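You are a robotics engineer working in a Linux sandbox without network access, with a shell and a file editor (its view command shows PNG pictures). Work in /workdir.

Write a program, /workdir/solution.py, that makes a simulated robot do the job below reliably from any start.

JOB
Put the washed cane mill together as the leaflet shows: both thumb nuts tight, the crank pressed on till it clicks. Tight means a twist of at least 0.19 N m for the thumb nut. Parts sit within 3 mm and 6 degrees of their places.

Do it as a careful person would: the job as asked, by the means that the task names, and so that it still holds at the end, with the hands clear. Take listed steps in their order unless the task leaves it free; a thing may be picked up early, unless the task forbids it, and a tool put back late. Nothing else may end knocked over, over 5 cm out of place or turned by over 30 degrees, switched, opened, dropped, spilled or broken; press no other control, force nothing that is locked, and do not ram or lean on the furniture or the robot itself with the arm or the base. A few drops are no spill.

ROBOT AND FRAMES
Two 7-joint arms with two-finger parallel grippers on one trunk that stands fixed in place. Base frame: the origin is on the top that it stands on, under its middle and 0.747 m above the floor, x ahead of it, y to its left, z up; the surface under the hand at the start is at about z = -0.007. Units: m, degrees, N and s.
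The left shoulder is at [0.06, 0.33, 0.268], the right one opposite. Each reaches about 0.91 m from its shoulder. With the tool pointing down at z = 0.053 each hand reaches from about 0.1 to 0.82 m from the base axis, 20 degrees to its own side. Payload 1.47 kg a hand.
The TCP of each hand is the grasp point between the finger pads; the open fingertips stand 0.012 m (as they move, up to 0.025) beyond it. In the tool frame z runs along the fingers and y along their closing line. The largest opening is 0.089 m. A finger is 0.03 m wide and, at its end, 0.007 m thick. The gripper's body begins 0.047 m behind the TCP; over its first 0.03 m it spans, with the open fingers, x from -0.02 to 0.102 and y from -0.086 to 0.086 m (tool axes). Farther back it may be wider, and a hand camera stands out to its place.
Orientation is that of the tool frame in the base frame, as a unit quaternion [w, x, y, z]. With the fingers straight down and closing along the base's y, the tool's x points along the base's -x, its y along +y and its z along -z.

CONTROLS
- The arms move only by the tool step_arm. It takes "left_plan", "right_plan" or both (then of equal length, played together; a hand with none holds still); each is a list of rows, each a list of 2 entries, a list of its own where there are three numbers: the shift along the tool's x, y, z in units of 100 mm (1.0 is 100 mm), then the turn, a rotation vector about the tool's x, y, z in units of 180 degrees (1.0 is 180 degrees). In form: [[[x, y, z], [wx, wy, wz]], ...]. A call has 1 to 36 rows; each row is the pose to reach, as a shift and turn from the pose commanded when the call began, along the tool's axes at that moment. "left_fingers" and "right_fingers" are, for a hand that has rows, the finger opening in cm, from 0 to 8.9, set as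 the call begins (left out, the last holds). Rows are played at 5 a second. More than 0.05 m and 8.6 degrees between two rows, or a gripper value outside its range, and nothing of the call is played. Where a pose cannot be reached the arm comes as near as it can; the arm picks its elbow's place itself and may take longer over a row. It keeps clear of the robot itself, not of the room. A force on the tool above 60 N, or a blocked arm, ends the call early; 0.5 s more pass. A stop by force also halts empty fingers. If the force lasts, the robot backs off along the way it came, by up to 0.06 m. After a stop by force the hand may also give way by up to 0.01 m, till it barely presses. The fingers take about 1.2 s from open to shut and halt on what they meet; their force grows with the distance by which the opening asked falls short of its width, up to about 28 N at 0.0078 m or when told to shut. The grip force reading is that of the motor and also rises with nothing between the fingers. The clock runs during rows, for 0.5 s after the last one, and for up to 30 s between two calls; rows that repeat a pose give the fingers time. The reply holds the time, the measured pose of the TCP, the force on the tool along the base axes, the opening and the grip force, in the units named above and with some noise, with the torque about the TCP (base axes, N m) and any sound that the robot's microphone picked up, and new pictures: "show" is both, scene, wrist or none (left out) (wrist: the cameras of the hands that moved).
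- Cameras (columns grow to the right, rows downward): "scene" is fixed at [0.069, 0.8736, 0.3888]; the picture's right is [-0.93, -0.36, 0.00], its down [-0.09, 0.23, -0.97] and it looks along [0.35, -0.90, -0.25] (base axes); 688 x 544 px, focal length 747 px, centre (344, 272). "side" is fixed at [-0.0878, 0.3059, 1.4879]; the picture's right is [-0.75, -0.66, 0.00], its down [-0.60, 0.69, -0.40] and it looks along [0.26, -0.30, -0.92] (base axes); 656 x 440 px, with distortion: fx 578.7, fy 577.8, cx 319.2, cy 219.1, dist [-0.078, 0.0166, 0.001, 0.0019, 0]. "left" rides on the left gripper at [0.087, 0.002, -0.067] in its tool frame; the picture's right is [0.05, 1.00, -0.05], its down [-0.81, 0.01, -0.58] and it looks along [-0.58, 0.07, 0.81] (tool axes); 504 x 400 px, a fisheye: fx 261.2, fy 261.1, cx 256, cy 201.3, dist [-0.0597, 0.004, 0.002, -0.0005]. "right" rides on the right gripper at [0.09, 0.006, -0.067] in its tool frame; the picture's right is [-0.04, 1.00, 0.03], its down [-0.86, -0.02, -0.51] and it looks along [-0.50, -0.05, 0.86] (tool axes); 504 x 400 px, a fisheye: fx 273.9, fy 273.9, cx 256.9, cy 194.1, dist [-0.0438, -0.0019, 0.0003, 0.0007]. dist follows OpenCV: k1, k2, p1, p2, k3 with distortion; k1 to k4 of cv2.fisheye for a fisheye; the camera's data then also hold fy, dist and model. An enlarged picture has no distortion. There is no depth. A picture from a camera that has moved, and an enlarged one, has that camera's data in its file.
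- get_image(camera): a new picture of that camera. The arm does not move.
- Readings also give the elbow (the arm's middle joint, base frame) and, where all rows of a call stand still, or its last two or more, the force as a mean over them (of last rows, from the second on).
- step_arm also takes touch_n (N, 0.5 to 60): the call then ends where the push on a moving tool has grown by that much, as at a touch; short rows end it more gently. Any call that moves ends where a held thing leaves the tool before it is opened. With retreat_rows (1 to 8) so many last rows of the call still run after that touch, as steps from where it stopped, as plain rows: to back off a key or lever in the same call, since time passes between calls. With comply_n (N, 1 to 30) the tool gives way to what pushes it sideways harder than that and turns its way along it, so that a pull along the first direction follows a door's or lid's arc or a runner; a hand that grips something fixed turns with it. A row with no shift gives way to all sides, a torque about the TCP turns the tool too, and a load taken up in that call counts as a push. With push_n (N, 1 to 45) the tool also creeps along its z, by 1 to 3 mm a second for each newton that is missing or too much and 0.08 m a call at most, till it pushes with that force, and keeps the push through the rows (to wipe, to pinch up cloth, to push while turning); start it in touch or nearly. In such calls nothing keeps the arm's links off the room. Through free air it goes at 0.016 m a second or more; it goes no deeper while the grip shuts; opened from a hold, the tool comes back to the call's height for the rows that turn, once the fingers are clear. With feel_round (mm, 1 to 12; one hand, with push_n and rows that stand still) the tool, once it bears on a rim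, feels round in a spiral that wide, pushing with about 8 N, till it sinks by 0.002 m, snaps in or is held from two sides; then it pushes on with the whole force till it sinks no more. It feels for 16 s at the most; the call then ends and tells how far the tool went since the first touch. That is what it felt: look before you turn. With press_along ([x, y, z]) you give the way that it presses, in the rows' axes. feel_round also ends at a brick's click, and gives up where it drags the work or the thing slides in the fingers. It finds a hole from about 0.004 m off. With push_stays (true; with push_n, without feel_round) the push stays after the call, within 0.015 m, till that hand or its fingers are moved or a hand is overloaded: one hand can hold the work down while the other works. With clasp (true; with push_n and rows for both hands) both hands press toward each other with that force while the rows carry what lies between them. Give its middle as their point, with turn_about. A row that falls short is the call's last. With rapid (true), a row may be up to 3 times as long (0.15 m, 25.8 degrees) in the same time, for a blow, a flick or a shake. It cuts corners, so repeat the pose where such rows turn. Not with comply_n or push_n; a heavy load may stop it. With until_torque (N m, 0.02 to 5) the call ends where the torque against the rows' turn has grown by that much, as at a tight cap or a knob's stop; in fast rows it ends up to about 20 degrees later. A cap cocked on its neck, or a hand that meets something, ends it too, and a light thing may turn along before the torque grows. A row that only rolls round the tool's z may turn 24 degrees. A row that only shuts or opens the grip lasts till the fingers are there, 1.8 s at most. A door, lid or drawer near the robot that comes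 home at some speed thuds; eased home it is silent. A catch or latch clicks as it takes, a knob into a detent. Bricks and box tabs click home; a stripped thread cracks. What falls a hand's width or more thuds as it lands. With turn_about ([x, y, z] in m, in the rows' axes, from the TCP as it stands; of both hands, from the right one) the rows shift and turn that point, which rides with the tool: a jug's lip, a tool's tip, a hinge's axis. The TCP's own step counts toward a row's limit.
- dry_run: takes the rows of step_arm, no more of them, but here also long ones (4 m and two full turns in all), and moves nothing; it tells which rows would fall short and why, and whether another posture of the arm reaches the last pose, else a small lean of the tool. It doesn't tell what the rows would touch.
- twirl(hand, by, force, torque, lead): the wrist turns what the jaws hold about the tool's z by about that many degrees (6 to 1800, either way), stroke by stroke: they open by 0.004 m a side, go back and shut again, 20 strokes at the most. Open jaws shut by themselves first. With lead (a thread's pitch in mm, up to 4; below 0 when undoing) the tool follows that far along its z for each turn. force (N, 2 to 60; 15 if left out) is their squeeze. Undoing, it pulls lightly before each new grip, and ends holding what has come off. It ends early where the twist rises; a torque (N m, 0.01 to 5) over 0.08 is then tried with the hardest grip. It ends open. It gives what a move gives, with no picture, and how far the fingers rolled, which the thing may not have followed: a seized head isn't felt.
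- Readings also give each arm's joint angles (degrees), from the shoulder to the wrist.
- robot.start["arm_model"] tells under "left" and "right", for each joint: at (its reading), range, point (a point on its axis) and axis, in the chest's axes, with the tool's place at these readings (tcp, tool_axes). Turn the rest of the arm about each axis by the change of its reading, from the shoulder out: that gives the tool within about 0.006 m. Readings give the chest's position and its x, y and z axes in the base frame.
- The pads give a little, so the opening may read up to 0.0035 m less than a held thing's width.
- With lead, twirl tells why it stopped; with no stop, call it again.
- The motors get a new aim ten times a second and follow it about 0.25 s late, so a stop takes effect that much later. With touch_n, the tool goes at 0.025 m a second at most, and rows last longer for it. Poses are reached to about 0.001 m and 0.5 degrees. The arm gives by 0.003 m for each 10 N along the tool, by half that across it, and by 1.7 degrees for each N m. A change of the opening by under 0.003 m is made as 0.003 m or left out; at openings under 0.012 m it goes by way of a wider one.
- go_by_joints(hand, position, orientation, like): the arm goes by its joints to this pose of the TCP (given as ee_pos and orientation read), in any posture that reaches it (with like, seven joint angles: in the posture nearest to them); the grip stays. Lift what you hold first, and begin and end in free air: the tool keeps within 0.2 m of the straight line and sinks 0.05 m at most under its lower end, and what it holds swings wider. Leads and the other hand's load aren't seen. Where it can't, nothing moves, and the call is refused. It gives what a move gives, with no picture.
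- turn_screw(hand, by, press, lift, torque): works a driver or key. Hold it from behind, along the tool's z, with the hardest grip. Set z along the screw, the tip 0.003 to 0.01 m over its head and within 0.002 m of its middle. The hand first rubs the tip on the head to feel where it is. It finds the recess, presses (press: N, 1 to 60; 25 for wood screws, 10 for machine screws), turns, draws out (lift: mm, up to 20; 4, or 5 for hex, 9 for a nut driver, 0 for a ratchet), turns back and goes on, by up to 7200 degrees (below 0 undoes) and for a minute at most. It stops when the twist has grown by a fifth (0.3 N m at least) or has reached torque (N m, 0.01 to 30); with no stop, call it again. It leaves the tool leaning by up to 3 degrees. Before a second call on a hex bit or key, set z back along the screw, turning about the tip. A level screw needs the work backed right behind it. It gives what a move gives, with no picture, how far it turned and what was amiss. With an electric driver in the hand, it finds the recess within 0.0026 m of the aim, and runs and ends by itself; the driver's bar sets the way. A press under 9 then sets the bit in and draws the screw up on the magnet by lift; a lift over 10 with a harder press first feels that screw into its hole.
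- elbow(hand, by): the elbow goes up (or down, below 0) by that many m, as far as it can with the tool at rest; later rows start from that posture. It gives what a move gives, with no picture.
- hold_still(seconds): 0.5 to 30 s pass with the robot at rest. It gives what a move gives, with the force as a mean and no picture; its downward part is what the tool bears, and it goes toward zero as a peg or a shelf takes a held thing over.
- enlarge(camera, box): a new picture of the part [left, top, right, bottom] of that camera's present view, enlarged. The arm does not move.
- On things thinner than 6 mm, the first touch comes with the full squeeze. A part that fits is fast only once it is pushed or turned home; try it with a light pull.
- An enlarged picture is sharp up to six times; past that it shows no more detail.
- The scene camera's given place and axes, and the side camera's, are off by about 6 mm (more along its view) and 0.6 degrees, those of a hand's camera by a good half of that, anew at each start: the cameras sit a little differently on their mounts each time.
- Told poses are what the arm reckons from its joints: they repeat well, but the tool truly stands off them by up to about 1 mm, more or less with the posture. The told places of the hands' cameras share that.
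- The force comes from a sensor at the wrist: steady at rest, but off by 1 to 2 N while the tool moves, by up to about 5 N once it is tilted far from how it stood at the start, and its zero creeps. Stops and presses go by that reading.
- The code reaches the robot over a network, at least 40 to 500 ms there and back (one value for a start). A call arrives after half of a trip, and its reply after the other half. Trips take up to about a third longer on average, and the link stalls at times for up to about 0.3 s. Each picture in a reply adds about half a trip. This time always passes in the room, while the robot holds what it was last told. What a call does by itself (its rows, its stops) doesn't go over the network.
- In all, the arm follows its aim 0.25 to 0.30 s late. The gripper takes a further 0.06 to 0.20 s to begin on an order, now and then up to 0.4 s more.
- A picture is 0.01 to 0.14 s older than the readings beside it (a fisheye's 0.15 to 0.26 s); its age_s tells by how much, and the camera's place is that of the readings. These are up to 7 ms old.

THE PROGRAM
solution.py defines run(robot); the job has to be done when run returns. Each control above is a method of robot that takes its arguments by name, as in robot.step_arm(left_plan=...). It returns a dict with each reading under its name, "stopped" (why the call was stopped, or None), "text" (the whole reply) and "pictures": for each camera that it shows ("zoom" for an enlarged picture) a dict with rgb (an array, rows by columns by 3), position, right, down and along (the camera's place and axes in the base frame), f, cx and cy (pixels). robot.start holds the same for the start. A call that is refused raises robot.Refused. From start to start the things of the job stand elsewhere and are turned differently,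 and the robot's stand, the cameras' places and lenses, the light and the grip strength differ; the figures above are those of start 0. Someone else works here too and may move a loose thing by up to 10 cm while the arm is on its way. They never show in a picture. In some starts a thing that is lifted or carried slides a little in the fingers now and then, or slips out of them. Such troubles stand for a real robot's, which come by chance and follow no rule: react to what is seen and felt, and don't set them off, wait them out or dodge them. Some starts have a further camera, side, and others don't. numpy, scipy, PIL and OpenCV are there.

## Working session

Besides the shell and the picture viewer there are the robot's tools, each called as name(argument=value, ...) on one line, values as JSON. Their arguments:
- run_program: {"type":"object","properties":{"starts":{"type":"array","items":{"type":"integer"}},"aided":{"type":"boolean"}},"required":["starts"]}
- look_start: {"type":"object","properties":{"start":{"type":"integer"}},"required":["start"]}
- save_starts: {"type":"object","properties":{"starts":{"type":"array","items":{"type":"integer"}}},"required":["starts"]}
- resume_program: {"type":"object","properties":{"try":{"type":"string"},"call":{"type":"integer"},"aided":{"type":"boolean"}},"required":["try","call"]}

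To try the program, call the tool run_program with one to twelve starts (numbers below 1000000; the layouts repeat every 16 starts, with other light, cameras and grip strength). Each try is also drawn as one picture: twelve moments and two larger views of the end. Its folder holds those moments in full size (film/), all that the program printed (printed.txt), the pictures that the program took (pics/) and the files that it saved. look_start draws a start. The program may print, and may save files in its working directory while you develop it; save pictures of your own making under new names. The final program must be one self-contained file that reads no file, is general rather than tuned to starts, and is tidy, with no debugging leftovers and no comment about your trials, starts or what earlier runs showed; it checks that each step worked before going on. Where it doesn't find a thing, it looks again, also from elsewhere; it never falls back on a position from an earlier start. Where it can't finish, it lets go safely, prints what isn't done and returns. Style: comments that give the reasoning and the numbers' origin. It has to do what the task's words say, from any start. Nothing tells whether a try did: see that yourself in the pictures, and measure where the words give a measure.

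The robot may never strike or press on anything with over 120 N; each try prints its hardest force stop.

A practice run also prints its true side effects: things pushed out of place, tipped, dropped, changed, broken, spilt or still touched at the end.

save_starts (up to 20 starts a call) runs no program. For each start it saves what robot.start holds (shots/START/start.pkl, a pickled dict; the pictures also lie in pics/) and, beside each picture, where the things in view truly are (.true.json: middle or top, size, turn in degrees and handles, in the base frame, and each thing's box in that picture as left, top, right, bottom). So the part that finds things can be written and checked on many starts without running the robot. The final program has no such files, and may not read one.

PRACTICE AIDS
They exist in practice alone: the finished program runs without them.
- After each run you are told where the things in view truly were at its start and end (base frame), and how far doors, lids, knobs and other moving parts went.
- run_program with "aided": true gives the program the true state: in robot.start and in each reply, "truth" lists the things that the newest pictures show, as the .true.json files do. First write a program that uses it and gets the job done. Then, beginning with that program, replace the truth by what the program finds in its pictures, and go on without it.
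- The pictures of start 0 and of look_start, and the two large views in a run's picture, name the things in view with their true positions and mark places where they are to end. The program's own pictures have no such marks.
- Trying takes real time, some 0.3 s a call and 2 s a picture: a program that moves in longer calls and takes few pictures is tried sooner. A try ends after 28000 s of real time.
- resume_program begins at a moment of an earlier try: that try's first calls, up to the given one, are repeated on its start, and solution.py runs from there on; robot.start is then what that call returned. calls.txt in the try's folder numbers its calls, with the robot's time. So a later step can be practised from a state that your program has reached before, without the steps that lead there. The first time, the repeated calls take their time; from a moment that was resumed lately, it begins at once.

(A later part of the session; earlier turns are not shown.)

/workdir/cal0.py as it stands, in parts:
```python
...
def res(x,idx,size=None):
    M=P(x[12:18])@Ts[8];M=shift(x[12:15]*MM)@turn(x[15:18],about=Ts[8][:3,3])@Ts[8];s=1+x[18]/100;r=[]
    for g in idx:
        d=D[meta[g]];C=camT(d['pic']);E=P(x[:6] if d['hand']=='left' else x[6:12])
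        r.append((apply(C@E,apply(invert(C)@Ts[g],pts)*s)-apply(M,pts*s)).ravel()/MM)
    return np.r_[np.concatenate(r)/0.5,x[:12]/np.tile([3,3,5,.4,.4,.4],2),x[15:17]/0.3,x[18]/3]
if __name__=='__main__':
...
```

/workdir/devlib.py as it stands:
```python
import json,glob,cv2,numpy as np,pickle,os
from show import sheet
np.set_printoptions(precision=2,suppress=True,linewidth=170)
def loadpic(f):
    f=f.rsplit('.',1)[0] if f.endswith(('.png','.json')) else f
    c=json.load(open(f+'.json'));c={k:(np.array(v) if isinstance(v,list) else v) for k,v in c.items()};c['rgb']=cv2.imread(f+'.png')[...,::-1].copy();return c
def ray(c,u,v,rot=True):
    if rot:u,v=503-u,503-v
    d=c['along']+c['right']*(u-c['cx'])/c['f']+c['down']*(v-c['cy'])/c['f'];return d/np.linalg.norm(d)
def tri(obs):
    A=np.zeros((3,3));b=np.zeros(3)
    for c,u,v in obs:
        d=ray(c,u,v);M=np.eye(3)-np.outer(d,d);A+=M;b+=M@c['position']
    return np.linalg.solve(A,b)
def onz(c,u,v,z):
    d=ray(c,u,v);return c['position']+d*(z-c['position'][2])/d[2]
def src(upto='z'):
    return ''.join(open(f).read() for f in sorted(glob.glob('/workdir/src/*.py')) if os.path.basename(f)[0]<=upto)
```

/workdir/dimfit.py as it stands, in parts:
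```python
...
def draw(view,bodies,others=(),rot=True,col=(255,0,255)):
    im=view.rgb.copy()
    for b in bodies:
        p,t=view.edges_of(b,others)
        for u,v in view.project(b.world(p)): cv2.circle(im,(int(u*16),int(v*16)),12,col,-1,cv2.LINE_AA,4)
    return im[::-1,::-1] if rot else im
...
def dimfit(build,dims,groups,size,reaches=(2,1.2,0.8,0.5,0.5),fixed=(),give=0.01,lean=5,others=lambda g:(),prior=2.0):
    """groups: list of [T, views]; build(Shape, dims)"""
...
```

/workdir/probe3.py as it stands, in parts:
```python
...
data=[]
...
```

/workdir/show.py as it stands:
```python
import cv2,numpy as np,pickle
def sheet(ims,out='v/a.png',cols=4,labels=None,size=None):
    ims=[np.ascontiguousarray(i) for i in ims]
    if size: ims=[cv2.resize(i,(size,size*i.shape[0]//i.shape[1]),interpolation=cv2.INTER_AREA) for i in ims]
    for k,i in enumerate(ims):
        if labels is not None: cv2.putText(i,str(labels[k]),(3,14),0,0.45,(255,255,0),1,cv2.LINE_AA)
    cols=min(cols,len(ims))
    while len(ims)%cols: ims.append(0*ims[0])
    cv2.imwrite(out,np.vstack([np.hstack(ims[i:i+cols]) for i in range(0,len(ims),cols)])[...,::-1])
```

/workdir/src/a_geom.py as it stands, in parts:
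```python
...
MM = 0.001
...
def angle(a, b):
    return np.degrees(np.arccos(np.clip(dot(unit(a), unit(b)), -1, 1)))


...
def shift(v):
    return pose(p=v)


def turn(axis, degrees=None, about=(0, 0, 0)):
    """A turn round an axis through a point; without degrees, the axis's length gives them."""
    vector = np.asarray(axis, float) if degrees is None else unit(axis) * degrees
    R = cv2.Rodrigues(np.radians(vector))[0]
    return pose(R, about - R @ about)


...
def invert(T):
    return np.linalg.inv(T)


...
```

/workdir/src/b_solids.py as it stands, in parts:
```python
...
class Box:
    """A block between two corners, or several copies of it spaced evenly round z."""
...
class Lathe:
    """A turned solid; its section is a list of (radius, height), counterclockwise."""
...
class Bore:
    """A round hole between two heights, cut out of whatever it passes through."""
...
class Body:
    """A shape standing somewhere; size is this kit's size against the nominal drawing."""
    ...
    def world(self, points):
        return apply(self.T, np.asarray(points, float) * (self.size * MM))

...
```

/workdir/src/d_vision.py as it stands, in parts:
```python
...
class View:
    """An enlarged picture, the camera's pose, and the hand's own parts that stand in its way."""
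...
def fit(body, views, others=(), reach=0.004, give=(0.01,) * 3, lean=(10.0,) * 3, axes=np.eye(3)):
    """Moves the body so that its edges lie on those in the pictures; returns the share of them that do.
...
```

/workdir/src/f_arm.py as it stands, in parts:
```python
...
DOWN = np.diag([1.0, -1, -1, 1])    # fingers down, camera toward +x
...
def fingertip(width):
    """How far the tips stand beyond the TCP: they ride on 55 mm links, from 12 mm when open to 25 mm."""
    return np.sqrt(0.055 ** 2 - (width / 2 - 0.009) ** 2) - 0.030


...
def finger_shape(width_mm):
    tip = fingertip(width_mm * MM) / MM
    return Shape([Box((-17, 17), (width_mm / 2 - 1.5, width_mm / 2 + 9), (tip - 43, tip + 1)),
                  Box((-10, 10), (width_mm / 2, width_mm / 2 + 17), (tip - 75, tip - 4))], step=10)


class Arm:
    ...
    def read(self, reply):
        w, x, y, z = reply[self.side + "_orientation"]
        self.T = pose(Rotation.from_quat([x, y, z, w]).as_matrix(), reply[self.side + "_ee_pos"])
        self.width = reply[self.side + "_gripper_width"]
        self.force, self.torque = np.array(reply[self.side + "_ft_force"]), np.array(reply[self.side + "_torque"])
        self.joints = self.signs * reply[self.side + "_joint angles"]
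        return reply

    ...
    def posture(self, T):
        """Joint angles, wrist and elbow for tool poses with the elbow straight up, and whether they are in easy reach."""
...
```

```bash
cd /workdir; d=$(ls -d runs/* | tail -1); grep -v '^jgo' $d/log.txt | cut -c1-230| head -50; grep '^jgo' $d/log.txt | head -12
```

```text
go right 12.8 [ 24.6   4.3   0.  126.    0.   49.7   4.6] [ 17.3   4.5   7.3 126.   -1.   49.6   5.3] [ 0.5 -0.8 -0.7] None
roller width 0.0116 16.5 27.9 [0.  0.2 0.3]
roller weight [-0.2, 0.1, -2.6] 0.0116
go right 40.5 [ 26.6 -10.2  -0.  106.2   0.   84.  -46.4] [ 31.3 -10.1  -4.4 106.2  -0.5  83.8 -46.4] [ 1.  -0.1 -0.4] None
go right 54.9 [ 24.6   6.1   0.  127.5  -0.2  46.3   4.7] [ 21.6   6.3   2.9 127.4  -0.5  46.2   4.8] [ 1.2 -0.7 -0.3] None
go right 60.1 [ 24.7  -3.6  -0.  105.9  -0.1  77.7   4.7] [ 21.2  -3.8   3.7 106.1  -0.3  77.5   4.9] [-0.7  0.7 -0.3] None
bush width 0.0272 68.7 28.1 [-0.1  0.   0.2]
bush weight [-0.2, -0.1, -0.8] 0.0272
go right 73.9 [28.7 15.1  0.  79.5  0.  85.4  8.7] [26.9 15.   2.5 79.8 -0.7 85.1  9.4] [-0.8  1.3 -0.5] None
go right 90.5 [ 26.6 -10.2  -0.  106.2   0.   84.  -91.4] [ 35.6 -10.2  -8.2 106.1  -1.3  84.1 -90.5] [ 0.2 -0.9 -0.4] None
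go right 107.4 [ 28.7  29.8   0.  109.3  -0.1  40.8   8.7] [ 26.6  29.8   2.3 109.4  -1.8  40.7  10. ] [-1.1 -0.4  0.1] None
go right 122.3 [-11.5  -6.8  -0.  164.2  -0.   22.6 -11.5] [-10.3  -6.5  -1.1 164.1  -0.4  22.4 -10.6] [ 0.5  0.6 -0.7] None
nut width 0.0291 123.7 27.6 [0.  0.  0.4]
nut weight [-0.1, 0.1, -0.5] 0.0291
go right 128.9 [-11.5 -35.4  -0.  130.   -0.   85.4 -11.5] [ -9.7 -36.1  -1.1 130.7  -0.7  84.9 -10.6] [-1.2  0.6 -0.9] None
go right 165.3 [-11.3  -6.5  -0.  164.1   0.   22.4 -11. ] [ -9.9  -6.5  -1.7 164.   -0.4  22.4 -10.8] [ 0.8 -0.9  0.7] None
go right 168.8 [-11.3 -35.8  -0.  133.5   0.   82.2 -11. ] [ -9.5 -36.1  -1.4 133.8  -0.8  82.2 -10.1] [-1.3  0.2 -0.3] None
cup width 0.0508 178.7 27.6 [-0.1  0.   0.1]
go right 180.2 [-12.5  -5.7  -0.  142.   -0.1  43.6  57.3] [-12.1  -5.8  -0.5 142.   -0.2  43.5  57.2] [ 0.  -1.   0.2] None
cup weight [0.4, 0.2, -0.9] 0.0508
go right 194.9 [ 26.6 -10.2  -0.  106.2   0.   84.  -46.4] [ 32.  -10.2  -4.7 106.1  -0.9  84.1 -45.3] [-0.7  0.7  0.6] None
go right 217.6 [-12.5   6.    0.  145.2  -0.2  28.6  57.3] [-11.9   6.1  -0.7 145.1  -0.4  28.7  57.5] [-0.8 -1.2 -0.1] None
go right 227.4 [-56.8  -4.4  -0.  141.9   0.   42.5  -6.8] [-52.8  -4.3  -3.8 141.9  -0.6  42.1  -6.6] [ 1.3 -1.  -0.1] None
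strainer width 0.0536 233.1 26.9 [-0.2 -0.3  0. ]
strainer weight [0.0, -0.2, -0.5] 0.0536
go right 247.9 [ 26.6 -10.2  -0.  106.2   0.   84.   -1.4] [ 28.6 -10.3  -1.7 106.4  -0.3  83.7  -1.1] [-0.4  1.2  0. ] None
go right 272.6 [-56.8   7.7   0.  144.7   0.1  27.5  -6.8] [-53.7   8.   -2.8 144.4   1.1  27.4  -7.4] [ 1.9 -0.7 -0.4] None
go right 285.8 [-35.  -10.6  -0.  155.8   0.   34.8  59. ] [-34.6 -10.4  -0.4 155.9  -0.6  34.1  59.3] [ 0.4 -0.9 -0.8] None
feed width 0.0048 287.2 26.1 [0.  0.  0.2]
feed weight [-0.1, 0.0, -0.3] 0.0048
go right 292.2 [-35.  -28.2  -0.  125.1   0.   83.1  59. ] [-34.  -27.8  -0.6 124.8  -0.4  83.2  59.3] [ 1.1 -0.5 -0.3] None
go right 296.9 [ 26.6 -10.2  -0.  106.2   0.   84.   88.6] [ 23.1 -10.2   2.9 106.2   0.6  84.1  87.7] [ 0.4 -1.7  0.2] None
go right 313.5 [ 26.6 -10.2  -0.  106.2   0.   84.   -1.4] [ 26.6 -10.1  -0.1 106.    0.   84.2  -1.5] [ 0.  -0.3  1.1] None
go right 325.4 [-35.  -12.2  -0.  155.5  -0.3  36.3  59.2] [-33.9 -12.4  -1.  155.8  -0.8  36.   59.6] [-0.1  1.  -0.2] None
go right 330.8 [-34.9 -28.7  -0.  128.8  -0.2  79.5  59. ] [-33.5 -28.9  -1.1 129.1  -0.6  79.4  59.6] [-0.8  0.7 -0.5] None
go right 334.2 [-35.6 -66.7  -0.  179.5  -0.   67.2  55.4] [-35.8 -66.8   0.2 179.5   0.2  67.6  55.1] [-1.2  0.5  0. ] None
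go right 338.5 [-35.6 -43.   -0.  188.3   0.   34.7  55.4] [   9.  -104.6  -90.1  180.9  -89.9  104.7  101. ] [ 1.4 -1.5 -0.1] None
top width 0.0408 340.0 27.8 [ 0.3 -1.1  0.6]
go right 341.6 [-35.7 -65.5  -0.  179.2  -0.1  66.5  55.3] [ 19.9 -99.9 -54.2 173.9 -55.5 103.4 105.8] [-2.   1.7  0.2] None
top weight [0.0, -0.3, -3.6] 0.0408
go right 345.2 [-35.6 -60.5  -0.  141.7   0.   98.8  55.4] [ 37.  -77.5 -24.7 138.5 -27.1 115.1 110.1] [ 1.1  0.5 -0.7] None
go right 392.4 [-43.9  10.2   0.  123.3   0.   46.6 -47.9] [-42.8  10.3  -1.1 123.3   0.4  46.2 -48.3] [ 1.2  0.2 -0.3] None
go right 396.2 [-43.9  21.    0.  126.    0.   33.  -47.9] [-42.7  20.8  -1.2 126.1   1.1  33.  -48.9] [0.6 0.5 1.3] None
chute width 0.0344 397.8 26.2 [-2.9  0.1 17.2]
go right 398.8 [-44.2   9.9   0.  122.    0.8  48.2 -48.8] [-42.2  12.6  -1.7 124.5   0.7  42.8 -48.5] [ -1.5   3.1 -32.2] stopped in row 3 (right hand): the held thing left the tool; the commanded pose is now the measured one
chute weight [0.0, -0.2, 0.1] 0.0
go right 402.6 [-43.9   0.5   0.   97.9   0.   81.6 -47.9] [-40.9   0.3  -3.1  98.2   0.1  81.4 -48.1] [-1.1  0.6 -0.6] None
go right 408.5 [ 26.6 -10.2  -0.  106.2   0.   84.   88.6] [ 23.1 -10.2   2.9 106.2   0.5  84.   87.8] [ 0.5 -0.9  0.1] None
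go right 422.8 [ 26.6 -10.2  -0.  106.2   0.   84.  -46.4] [ 30.6 -10.1  -3.6 106.3  -0.6  83.8 -46.4] [ 0.2 -0.1 -1.1] None
go right 438.5 [-44.1  18.9   0.  125.1   1.   36.1 -49. ] [-26.7  19.7 -17.5 125.2  10.9  36.4 -56.2] [-1.3  0.1  0.1] None
jgo left True 6.3 [ -37.4  -42.2   -0.   131.4  -21.6   56.8 -145.2] [ -37.1  -42.1   -0.1  131.4  -22.2   56.8 -144.7] [-0.3 -0.3 -0. ] None
jgo right True 9.7 [ 24.6  -3.5  -0.  105.7   0.   77.8   4.6] [ 17.4  -3.3   6.9 105.5   0.6  77.8   4.2] [ 0.4  0.9 -0.3] None
jgo right True 23.2 [ 26.6 -10.2  -0.  106.2   0.   84.   71.6] [ 25.9 -10.3   0.6 106.3   0.   83.8  71.5] [ 0.2 -0.8  0. ] None
jgo left True 24.4 [ -44.8  -28.4   -0.   136.8  -23.3   36.4 -144.5] [ -46.1  -28.3    1.2  136.8  -22.7   36.2 -144.8] [-0.1 -0.4 -0.2] None
jgo left False 36.1 [ -42.   -26.6   -0.   157.8 -137.7   34.1  -29.2] [ -40.5  -26.5   -1.5  157.8 -137.4   34.6  -29.9] [ 0.4 -0.1  0.2] None
jgo left True 50.5 [ -37.4  -42.2   -0.   131.4  -21.6   56.8 -145.2] [ -37.   -42.1   -0.2  131.3  -21.9   56.9 -145.1] [0.  0.  0.3] None
jgo right True 52.9 [ 24.7  -3.5  -0.  102.4  -0.1  81.    4.7] [ 22.3  -3.2   2.3 102.1   0.1  81.2   4.5] [0.1 0.6 0.4] None
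jgo right True 61.3 [28.7 14.6  0.  83.5  0.  81.9  8.7] [28.3 14.9  0.5 83.1 -0.1 82.2  8.8] [0.4 0.1 0.1] None
jgo right True 75.9 [ 26.6 -10.2  -0.  106.2   0.   84.   71.6] [ 26.  -10.    0.6 106.    0.   84.2  71.4] [ 0.   0.  -0.1] None
jgo left True 76.9 [ -44.   -28.9   -0.   131.1  -21.    42.3 -147.1] [ -41.3  -28.7   -2.2  130.9  -22.9   42.9 -145.9] [-0.4 -0.3 -0.4] None
jgo left False 88.4 [ -43.9  -31.3   -0.   155.2 -132.2   27.9  -37.1] [ -42.8  -31.2   -1.   155.3 -132.3   28.3  -37.4] [ 0.3  0.1 -0.3] None
jgo left True 102.7 [ -37.4  -42.2   -0.   131.4  -21.6   56.8 -145.2] [ -37.   -42.1   -0.2  131.4  -21.9   56.9 -144.6] [ 0.3  0.4 -0.2] None
```

```bash
cd /workdir
grep crank runs/011_start0/log.txt; cat > /tmp/t.py <<'E'
import sys;sys.path.insert(0,'/workdir')
from devlib import *
D=pickle.load(open('runs/011_start0/data.pkl','rb'))
ims=[];lab=[]
for n in sys.argv[1:]:
    ii=[i for i,d in enumerate(D) if d['name']==n];h=[i for i,d in enumerate(D) if d['name']==n+'_held']
    for i in h+[ii[2],ii[6],ii[7]]: ims.append(D[i]['pic']['rgb'][::-1,::-1]);lab.append(i)
sheet(ims,cols=4,labels=lab,size=378)
E
python3 /tmp/t.py roller bush nut strainer; cp v/a.png v/b.png; python3 /tmp/t.py cup feed top crank
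```

```text
crank width 0.008 455.3 27.4 [-0.3  0.   0.1]
crank weight [-0.2, 0.0, 0.3] 0.0
```

View /workdir/v/b.png

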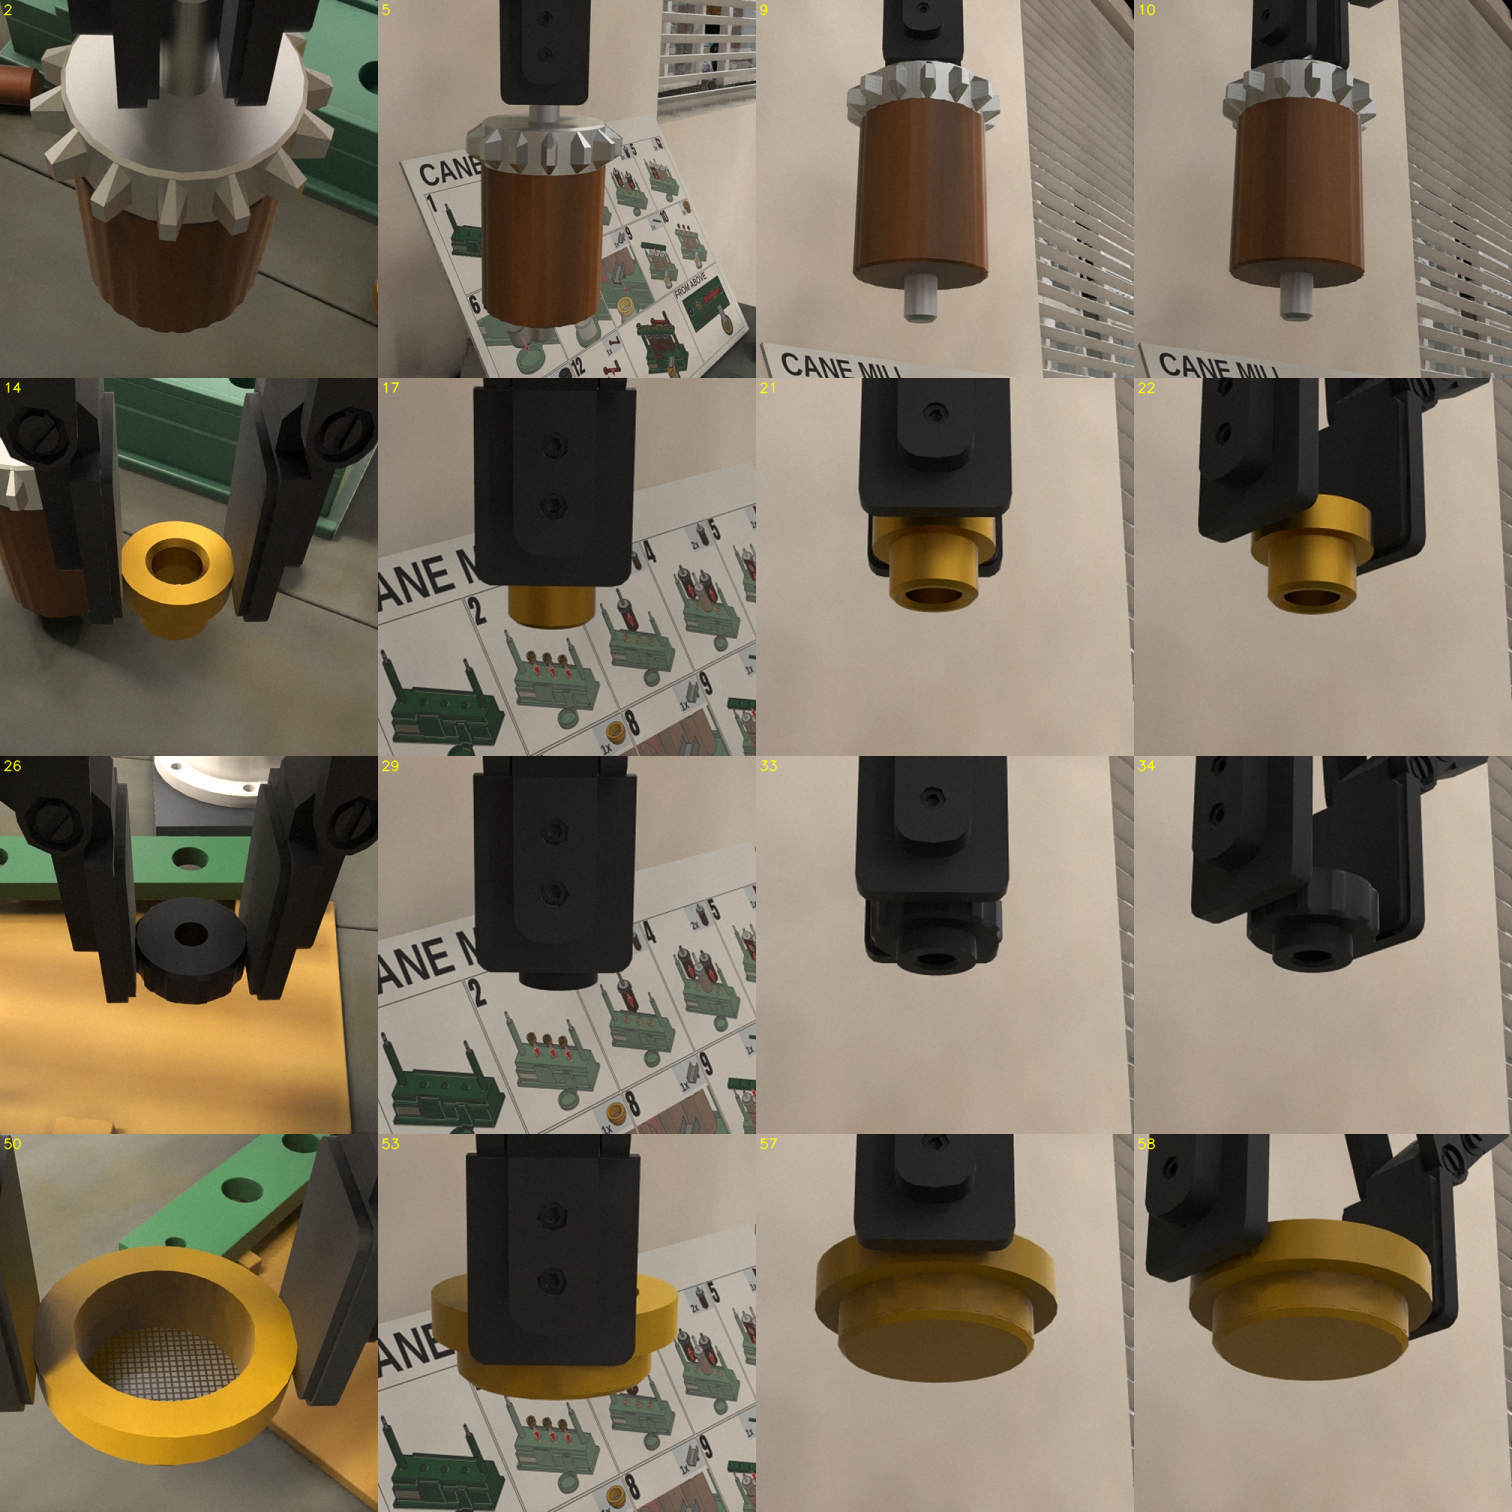

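View /workdir/v/a.png

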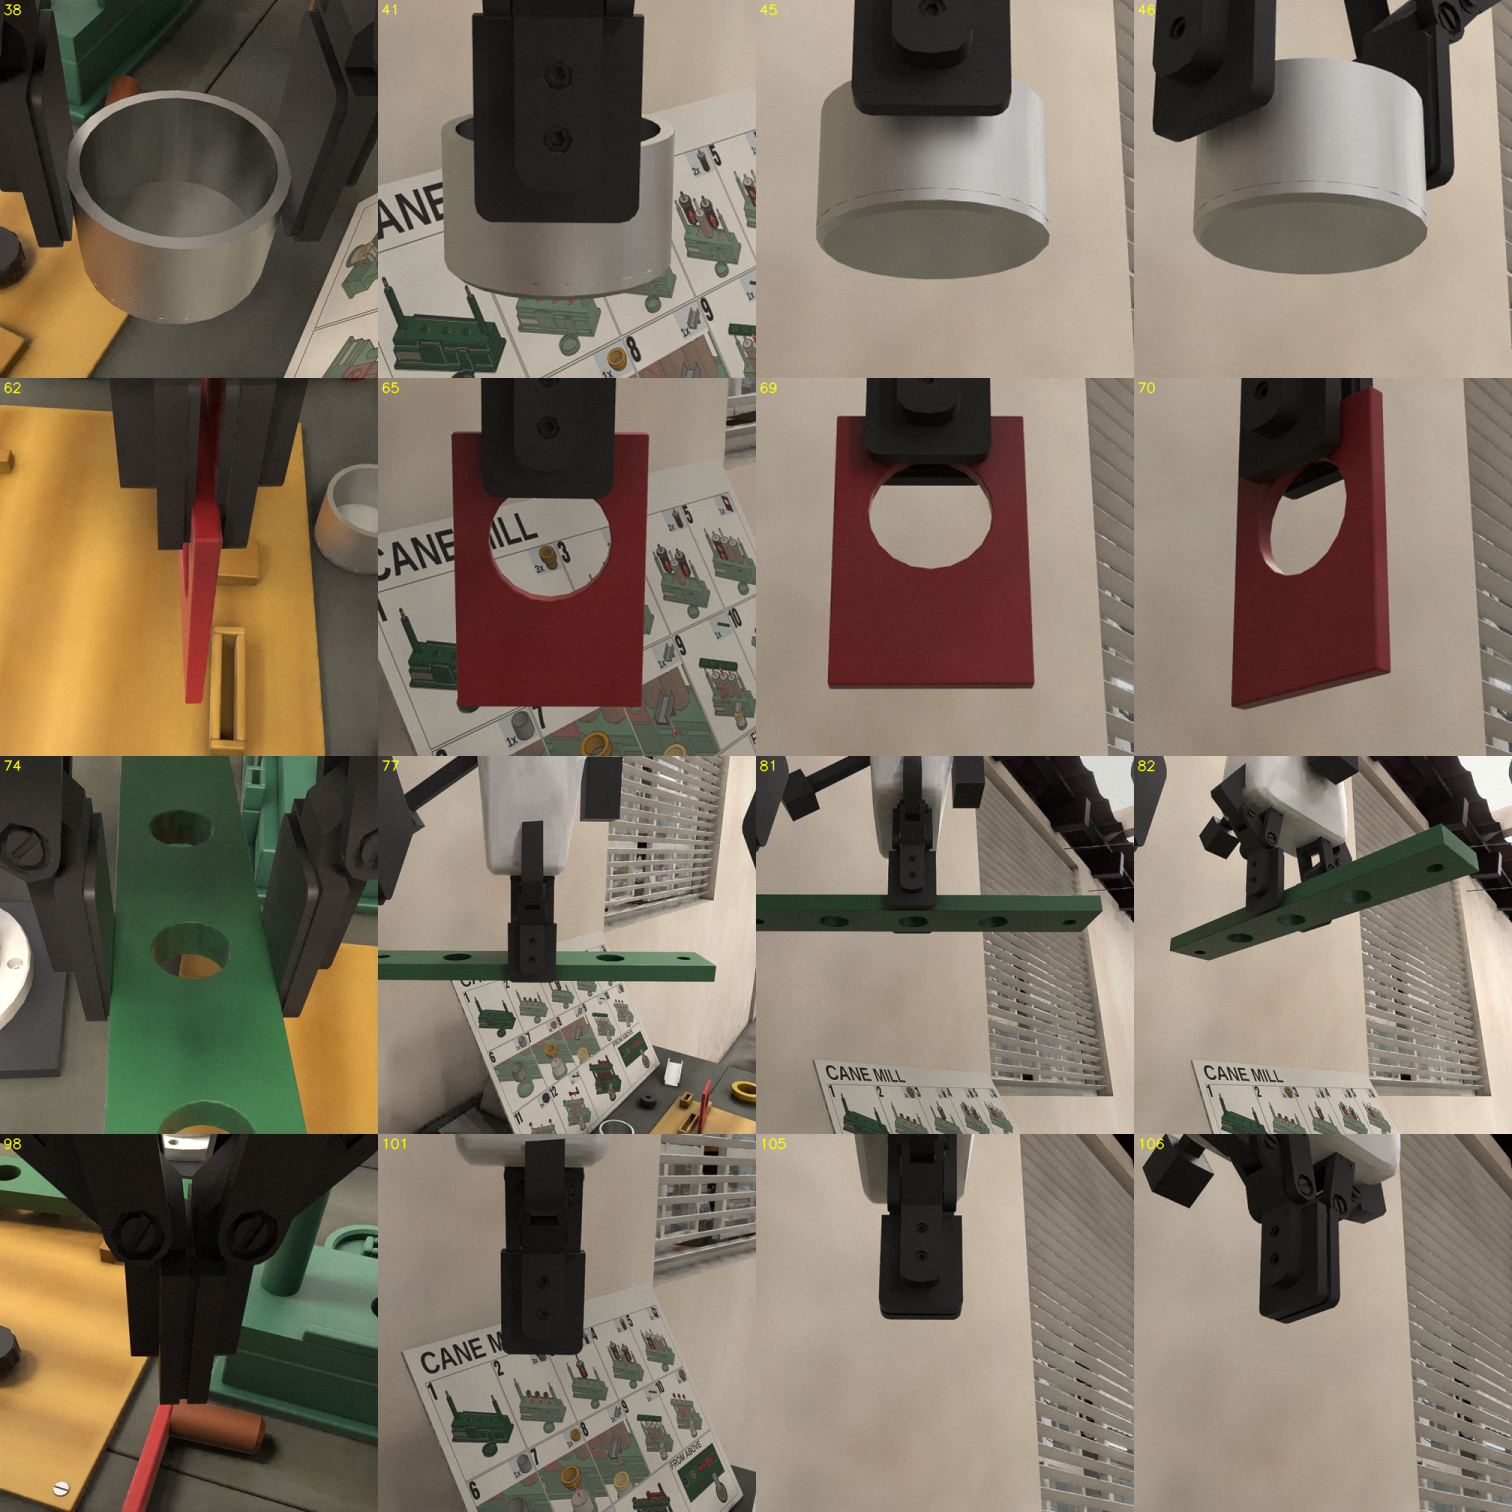

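```bash
cd /workdir; grep -A2 -B1 'crank width' runs/011_start0/log.txt | cut -c1-250; cat > /tmp/t.py <<'E'
import sys;sys.path.insert(0,'/workdir')
from devlib import *
D=pickle.load(open('runs/011_start0/data.pkl','rb'))
ii=[i for i,d in enumerate(D) if d['name'][:6] in('chute_','crank_')]
sheet([D[i]['pic']['rgb'][::-1,::-1] for i in ii]+[loadpic(glob.glob(f'runs/005_start0/pics/0{k}*.png')[0])['rgb'][::-1,::-1] for k in(31,45)],cols=4,labels=ii+[31,45],size=378)
E
python3 /tmp/t.py
```

```text
go right 450.1 [  7.7  -9.9  -0.  148.6   0.   41.3  -4.4] [  7.4 -10.    0.4 148.7  -0.3  40.9  -4.1] [ 0.9 -0.4  0.4] None
crank width 0.008 455.3 27.4 [-0.3  0.   0.1]
go right 456.6 [  7.8 -10.   -0.  148.7  -0.2  41.2  -4. ] [  7.2  -9.8   0.6 148.6   0.   41.1  -4.3] [ 0.7 -0.3  0.3] stopped in row 5 (right hand): the held thing left the tool; the commanded pose is now the measured one
crank weight [-0.2, 0.0, 0.3] 0.0
```

View /workdir/v/a.png

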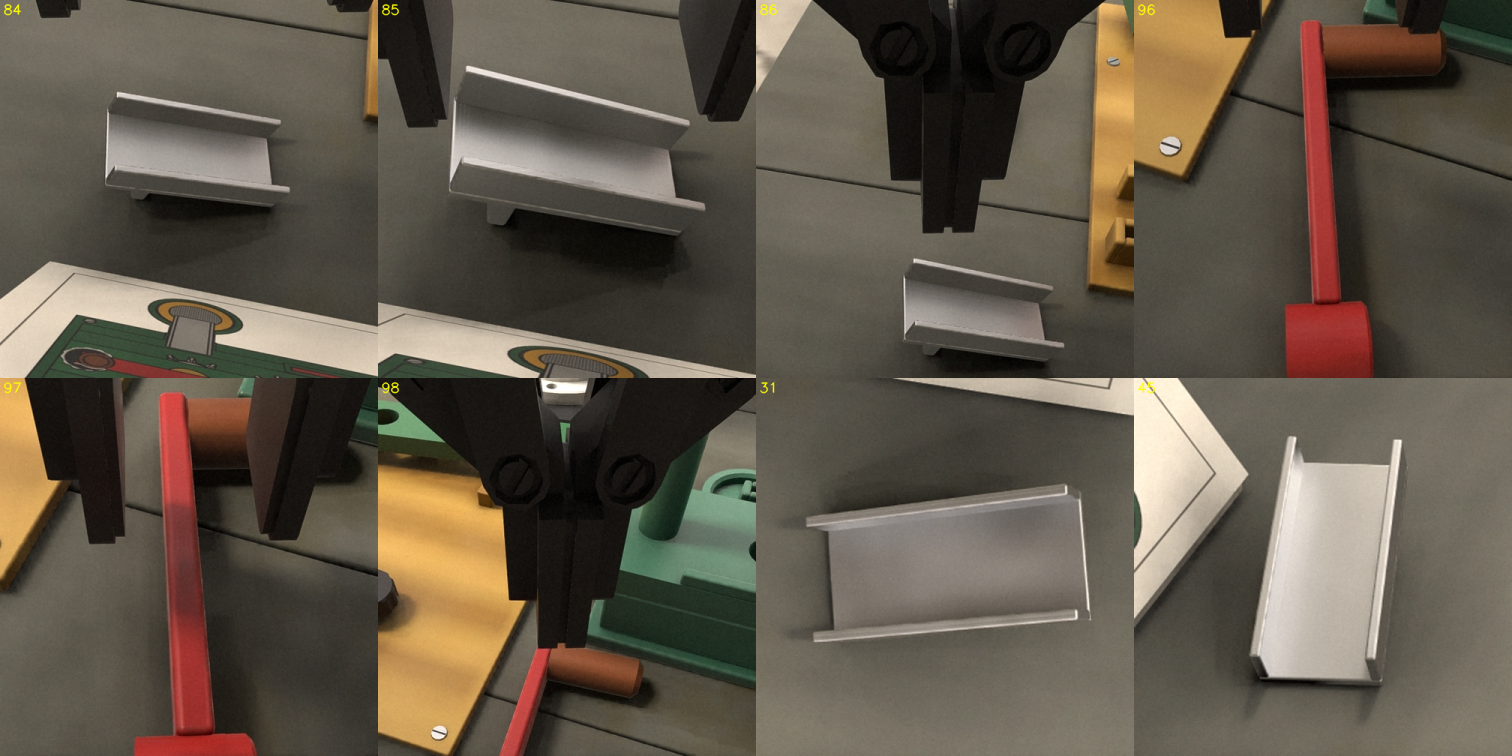

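```bash
cd /workdir; export OPENBLAS_NUM_THREADS=1; cat > fit_parts.py <<'E'
from dimfit import *
from types import SimpleNamespace as NS
import sys
exec(open('src/f_arm.py').read())
D=pickle.load(open('runs/011_start0/data.pkl','rb'))
c0=pickle.load(open('cal0_old.pkl','rb'));c1=pickle.load(open('cal0.pkl','rb'));SZ=c1['size']
def fg(T,w): return [Body(finger_shape(round(w/MM)),T@turn(Z,a)) for a in(0,180)]
def view(d): return View(d['pic'],d['C']@invert(c0[d['side']])@c1[d['side']],fg(d['T'],d['w'])+(fg(d['H'],d['hw']) if d['side']=='left' else []))
def L(*s): return Lathe(list(s))
def teeth(d):
    return [Box((d.gr-1,d.tr),(-d.tw,d.tw),(d.t0,d.t1),copies=14)]
P=dict(
top=(lambda S,d:S([Box((-d.l,d.l),(-d.w,d.w),(0,d.h))],[Bore(d.hr,0,d.h,s*54) for s in(-1,0,1)]+[Bore(d.sr,0,d.h,s*d.px) for s in(-1,1)]),dict(l=122.1,w=20.1,h=11.7,hr=9.8,sr=4.6,px=106.12),0.010,'h'),
bush=(lambda S,d:S([L((d.ri,0),(d.rc,0),(d.rs,d.zc),(d.rs,d.zf),(d.rf,d.zf),(d.rf,d.h),(d.rt,d.h),(d.ri,d.zt))],step=1.5),dict(ri=6.2,rc=8.2,rs=9.3,zc=1.2,zf=11.3,rf=13.35,h=19.1,rt=7.4,zt=17.7),0.006,'h'),
nut=(lambda S,d:S([L((d.ri,0),(d.rs,0),(d.rs,d.zf),(d.rf,d.zf),(d.rf,d.h),(d.ri,d.h))],step=1.5),dict(ri=4.0,rs=8.3,zf=4.6,rf=13.9,h=15.4),0.007,'h'),
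cup=(lambda S,d:S([L((0,0),(d.rc,0),(d.r,d.zc),(d.r,d.h),(d.ri,d.h),(d.ri,d.zf),(0,d.zf))]),dict(rc=23.6,r=24.85,zc=1.2,h=30.1,ri=22,zf=3.1),0.012,'h'),
strainer=(lambda S,d:S([L((0,0),(d.rc,0),(d.rs,d.zc),(d.rs,d.zf),(d.rf,d.zf),(d.rf,d.h),(d.ri,d.h),(d.ri,d.zi),(0,d.zi))]),dict(rc=20,rs=21.2,zc=1.3,zf=10.2,rf=26.2,h=18.2,ri=18.6,zi=1.6),0.006,'h'),
feed=(lambda S,d:S([Box((-d.w,d.w),(-d.t,d.t),(0,d.h))],[Bore(d.r,-d.t,d.t,0,d.z,turn(X,90))]),dict(w=23.9,t=2.4,h=70.1,r=15.1,z=43.1),0.014,'h'),
roller=(lambda S,d:S([L((0,0),(d.rc,0),(d.ra,d.zc),(d.ra,d.z1),(d.rbc,d.z1),(d.rb,d.z1c),(d.rb,d.z2),(d.gr,d.z2),(d.gr,d.z3c),(d.grc,d.z3),(d.ra,d.z3),(d.ra,d.hc),(d.rc,d.h),(0,d.h))]+teeth(d)),dict(rc=4.5,ra=5.8,zc=1.3,z1=17.1,rbc=22.2,z1c=18.1,rb=23.2,z2=77.1,gr=23.7,z3c=88.1,grc=22.7,z3=89.1,hc=111.7,h=113.1,tr=29.5,tw=1.1,t0=81.2,t1=85.1),0.017,'h'))
ims=[]
for name in sys.argv[1:]:
    b,dims,deep,hk=P[name];ds=[d for d in D if d['name'] in(name,name+'_held')];sh=b(Shape,NS(**dims))
    vs=[]
    for d in ds:
        v=view(d);I=invert(d['H']);v.T=I@v.T
        for s in v.screens:s.T=I@s.T
        vs.append(v)
    best=None
    for yaw in(range(0,26,5) if name=='roller' else [0]):
        B=Body(sh,shift([0,0,fingertip(ds[0]['hw'])-deep+dims[hk]*SZ*MM])@DOWN@turn(Z,yaw),SZ);s=fit(B,vs,reach=0.005,lean=(1,1,3))
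        if best is None or s>best.support:best=B
    g=[[best.T,[v]] for v in vs];print(name,best.support)
    for rep in range(2):
        sh=dimfit(b,dims,g,SZ,(2,1.2,.8,.5,.5) if rep==0 else(.6,.4,.4),give=0.00005,lean=0.02,fixed=('px',));best.shape=sh;fit(best,vs,reach=0.001,lean=(1,1,1))
    print('  in tool',best.T[:3,3]*1000,angle(best.T[:3,2],-Z),'tip',fingertip(ds[0]['hw'])*1000,'top',best.world([0,0,dims[hk]])*1000)
    B=Body(sh,best.T,SZ);s=fit(B,vs[:1],reach=0.002);print('  own camera',s,B.T[:3,3]*1000,B.T[:2,2]*57.3)
    ims+=[draw(vs[k],[Body(sh,g[k][0],SZ)]) for k in(0,1,8)]
sheet(ims,cols=3 if len(ims)<10 else 6,size=None if len(ims)<10 else 330)
E
cp cal0.pkl cal0_old.pkl; time python3 fit_parts.py top
```

```text
top 0.7996337954486006
support 0.93 l=121.74, w=19.87, h=11.15, hr=10.09, sr=4.56
support 0.93 l=121.67, w=19.88, h=11.14, hr=10.07, sr=4.57
  in tool [-0.8  -0.13 25.45] 0.18628425411548524 tip 23.805575919229785 top [-0.78 -0.1  13.95]
  own camera 0.921875 [-1.35 -0.04 25.28] [0.11 0.11]
real	0m1.920s
user	0m1.787s
sys	0m0.096s
```

```bash
cd /workdir; export OPENBLAS_NUM_THREADS=1; sed -i 's#x\[18\]/3\]#(x[18]-0.2)/0.01]#' cal0.py; python3 cal0.py | head -20; time python3 fit_parts.py top bush nut cup strainer feed roller
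```

```text
[ 0.29 -0.01  5.87  0.21 -0.21 -0.27] [ 2.81  0.53  0.55 -0.02  0.09  0.34] [ 330.18 -138.04   -5.44] [ 0.11  0.14 -0.36  0.2 ]
[[-0.2  0.5  0.3  0.1  0.4  0.2 -0.1  0.5  0.3  0.2  0.5  0.2]
 [-0.4  0.4 -0.2 -0.2  0.4 -0.  -0.3  0.3 -0.3 -0.1  0.3 -0. ]
 [-0.  -0.1 -0.4 -0.1 -0.1 -0.4 -0.3 -0.1 -0.3 -0.3 -0.1 -0.4]
 [ 0.2  0.2  0.1  0.1  0.2 -0.2  0.1  0.4  0.1  0.   0.3 -0.2]
 [ 0.2 -0.   0.2  0.2 -0.  -0.3  0.3  0.2  0.2  0.2  0.2 -0.3]
 [-0.1 -0.  -0.1 -0.2  0.   0.  -0.1 -0.1 -0.2 -0.1 -0.1  0. ]
 [-0.1  0.1  0.9  0.2  0.1 -0.5 -0.5  0.9  1.2 -0.1  1.  -0.6]
 [-0.2  0.3  0.1 -0.1  0.3  0.1 -0.1  0.2 -0.   0.   0.3  0.2]
 [ 0.   0.   0.1  0.1 -0.   0.4  0.1 -0.2  0.1  0.2 -0.2  0.4]
 [-0.3  0.   0.  -0.2  0.   0.1 -0.4 -0.   0.  -0.3 -0.   0.1]
 [ 0.2 -0.6 -1.   0.1 -0.6 -0.7  0.1 -0.7 -0.9 -0.  -0.7 -0.7]
 [ 0.1 -0.2 -0.1  0.  -0.2 -0.   0.1 -0.2 -0.2  0.  -0.2 -0. ]
 [ 0.3 -0.1  0.3  0.2 -0.1  0.4  0.4 -0.2  0.3  0.2 -0.2  0.4]
 [ 0.1 -0.1  0.4 -0.  -0.1  0.5  0.1 -0.1  0.4 -0.1 -0.2  0.5]
 [ 0.2 -0.3  0.1 -0.  -0.2  0.3  0.1 -0.3  0.1 -0.1 -0.4  0.3]
 [-0.   0.1 -0.1 -0.1  0.1  0.2  0.  -0.1 -0.2 -0.  -0.1  0.2]
 [ 0.   0.  -0.2 -0.   0.   0.   0.1 -0.1 -0.2  0.  -0.1  0.1]
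 [ 0.3 -0.2 -0.3  0.1 -0.2 -0.1  0.3 -0.3 -0.3  0.2 -0.3 -0.1]]
[ 0.3  -0.16  5.92  0.18 -0.23 -0.31] [-0. -0.  0.  0. -0. -0.] [ 330.09 -137.66   -5.5 ] [ 0.19  0.16 -0.31  0.2 ]
top 0.7974352263805287
support 0.94 l=121.76, w=19.77, h=11.08, hr=10.13, sr=4.60
support 0.95 l=121.70, w=19.78, h=11.08, hr=10.12, sr=4.59
  in tool [-0.72 -0.13 25.41] 0.19543160889472352 tip 23.805575919229785 top [-0.7  -0.1  14.03]
  own camera 0.9685863874345549 [-1.49  0.   26.  ] [-0.07 -0.26]
bush 0.7083647324792766
support 0.89 ri=8.36, rc=8.36, rs=9.45, zc=1.11, zf=11.34, rf=13.23, h=18.96, rt=7.35, zt=16.80
support 0.88 ri=8.34, rc=8.34, rs=9.45, zc=1.12, zf=11.34, rf=13.22, h=18.97, rt=7.35, zt=16.86
  in tool [ 0.21  0.08 38.27] 0.346337056063925 tip 24.807298784012332 top [ 0.32  0.05 18.79]
  own camera 0.7807017543859649 [-0.17  0.01 38.8 ] [ 0.2  -0.03]
nut 0.4164070612668744
support 0.56 ri=4.03, rs=8.40, zf=4.94, rf=13.50, h=15.15
support 0.59 ri=4.07, rs=8.40, zf=4.92, rf=13.43, h=15.18
  in tool [-0.94 -0.01 32.57] 0.35089517674936677 tip 24.719260777170593 top [-0.98  0.08 16.98]
  own camera 0.9864864864864865 [-1.35 -0.04 33.41] [-0.69  0.14]
cup 0.6628048780487805
support 0.8 rc=23.53, r=24.68, zc=1.31, h=30.04, ri=21.41, zf=3.89?
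support 0.85 rc=23.43, r=24.62, zc=1.35, h=30.13, ri=21.48, zf=3.93?
  in tool [-0.29  0.07 41.85] 0.43607793908513914 tip 22.49799996190331 top [-0.32 -0.16 10.91]
  own camera 0.9375 [-0.81  0.1  42.34] [ 0.23 -0.29]
strainer 0.46715328467153283
support 0.86 rc=18.50, rs=20.76, zc=1.76, zf=9.84, rf=25.93, h=18.38, ri=17.79, zi=2.58?
support 0.86 rc=18.57, rs=20.75, zc=1.73, zf=9.80, rf=25.92, h=18.37, ri=17.80, zi=2.58?
  in tool [-0.65 -0.18 34.67] 0.3397960299239444 tip 22.03998462720757 top [-0.68 -0.07 15.81]
  own camera 0.9202127659574468 [-0.86 -0.01 34.88] [0.12 0.07]
feed 0.7808219178082192
support 0.96 w=23.57, t=2.32, h=69.85, r=15.18, z=43.40
support 0.96 w=23.55, t=2.30, h=69.87, r=15.19, z=43.42
  in tool [-1.01 -0.19 82.26] 0.5238375224535599 tip 24.60256404235977 top [-0.42  0.1  10.5 ]
  own camera 0.991304347826087 [-1.4   0.02 82.58] [ 0.51 -0.01]
roller 0.3984747378455672
support 0.74 rc=6.02?, ra=5.64, zc=0.51, z1=17.09, rbc=22.46, z1c=17.94, rb=23.59, z2=74.98, gr=23.13, z3c=90.20, grc=23.12, z3=90.20, hc=113.45?, h=113.38?, tr=29.40, tw=1.48, t0=79.58, t1=85.43
support 0.74 rc=6.09?, ra=5.63, zc=0.54, z1=17.09, rbc=22.45, z1c=17.94, rb=23.59, z2=74.98, gr=23.16, z3c=90.19, grc=23.15, z3=90.20, hc=113.48?, h=113.26?, tr=29.41, tw=1.47, t0=79.59, t1=85.43
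  in tool [  1.04  -0.14 126.09] 0.6141699572066166 tip 24.906830176217607 top [-0.21 -0.18  9.77]
  own camera 0.7109144542772862 [ -0.2    0.13 126.92] [-0.33 -0.09]
real	0m9.635s
user	0m9.521s
sys	0m0.108s
```

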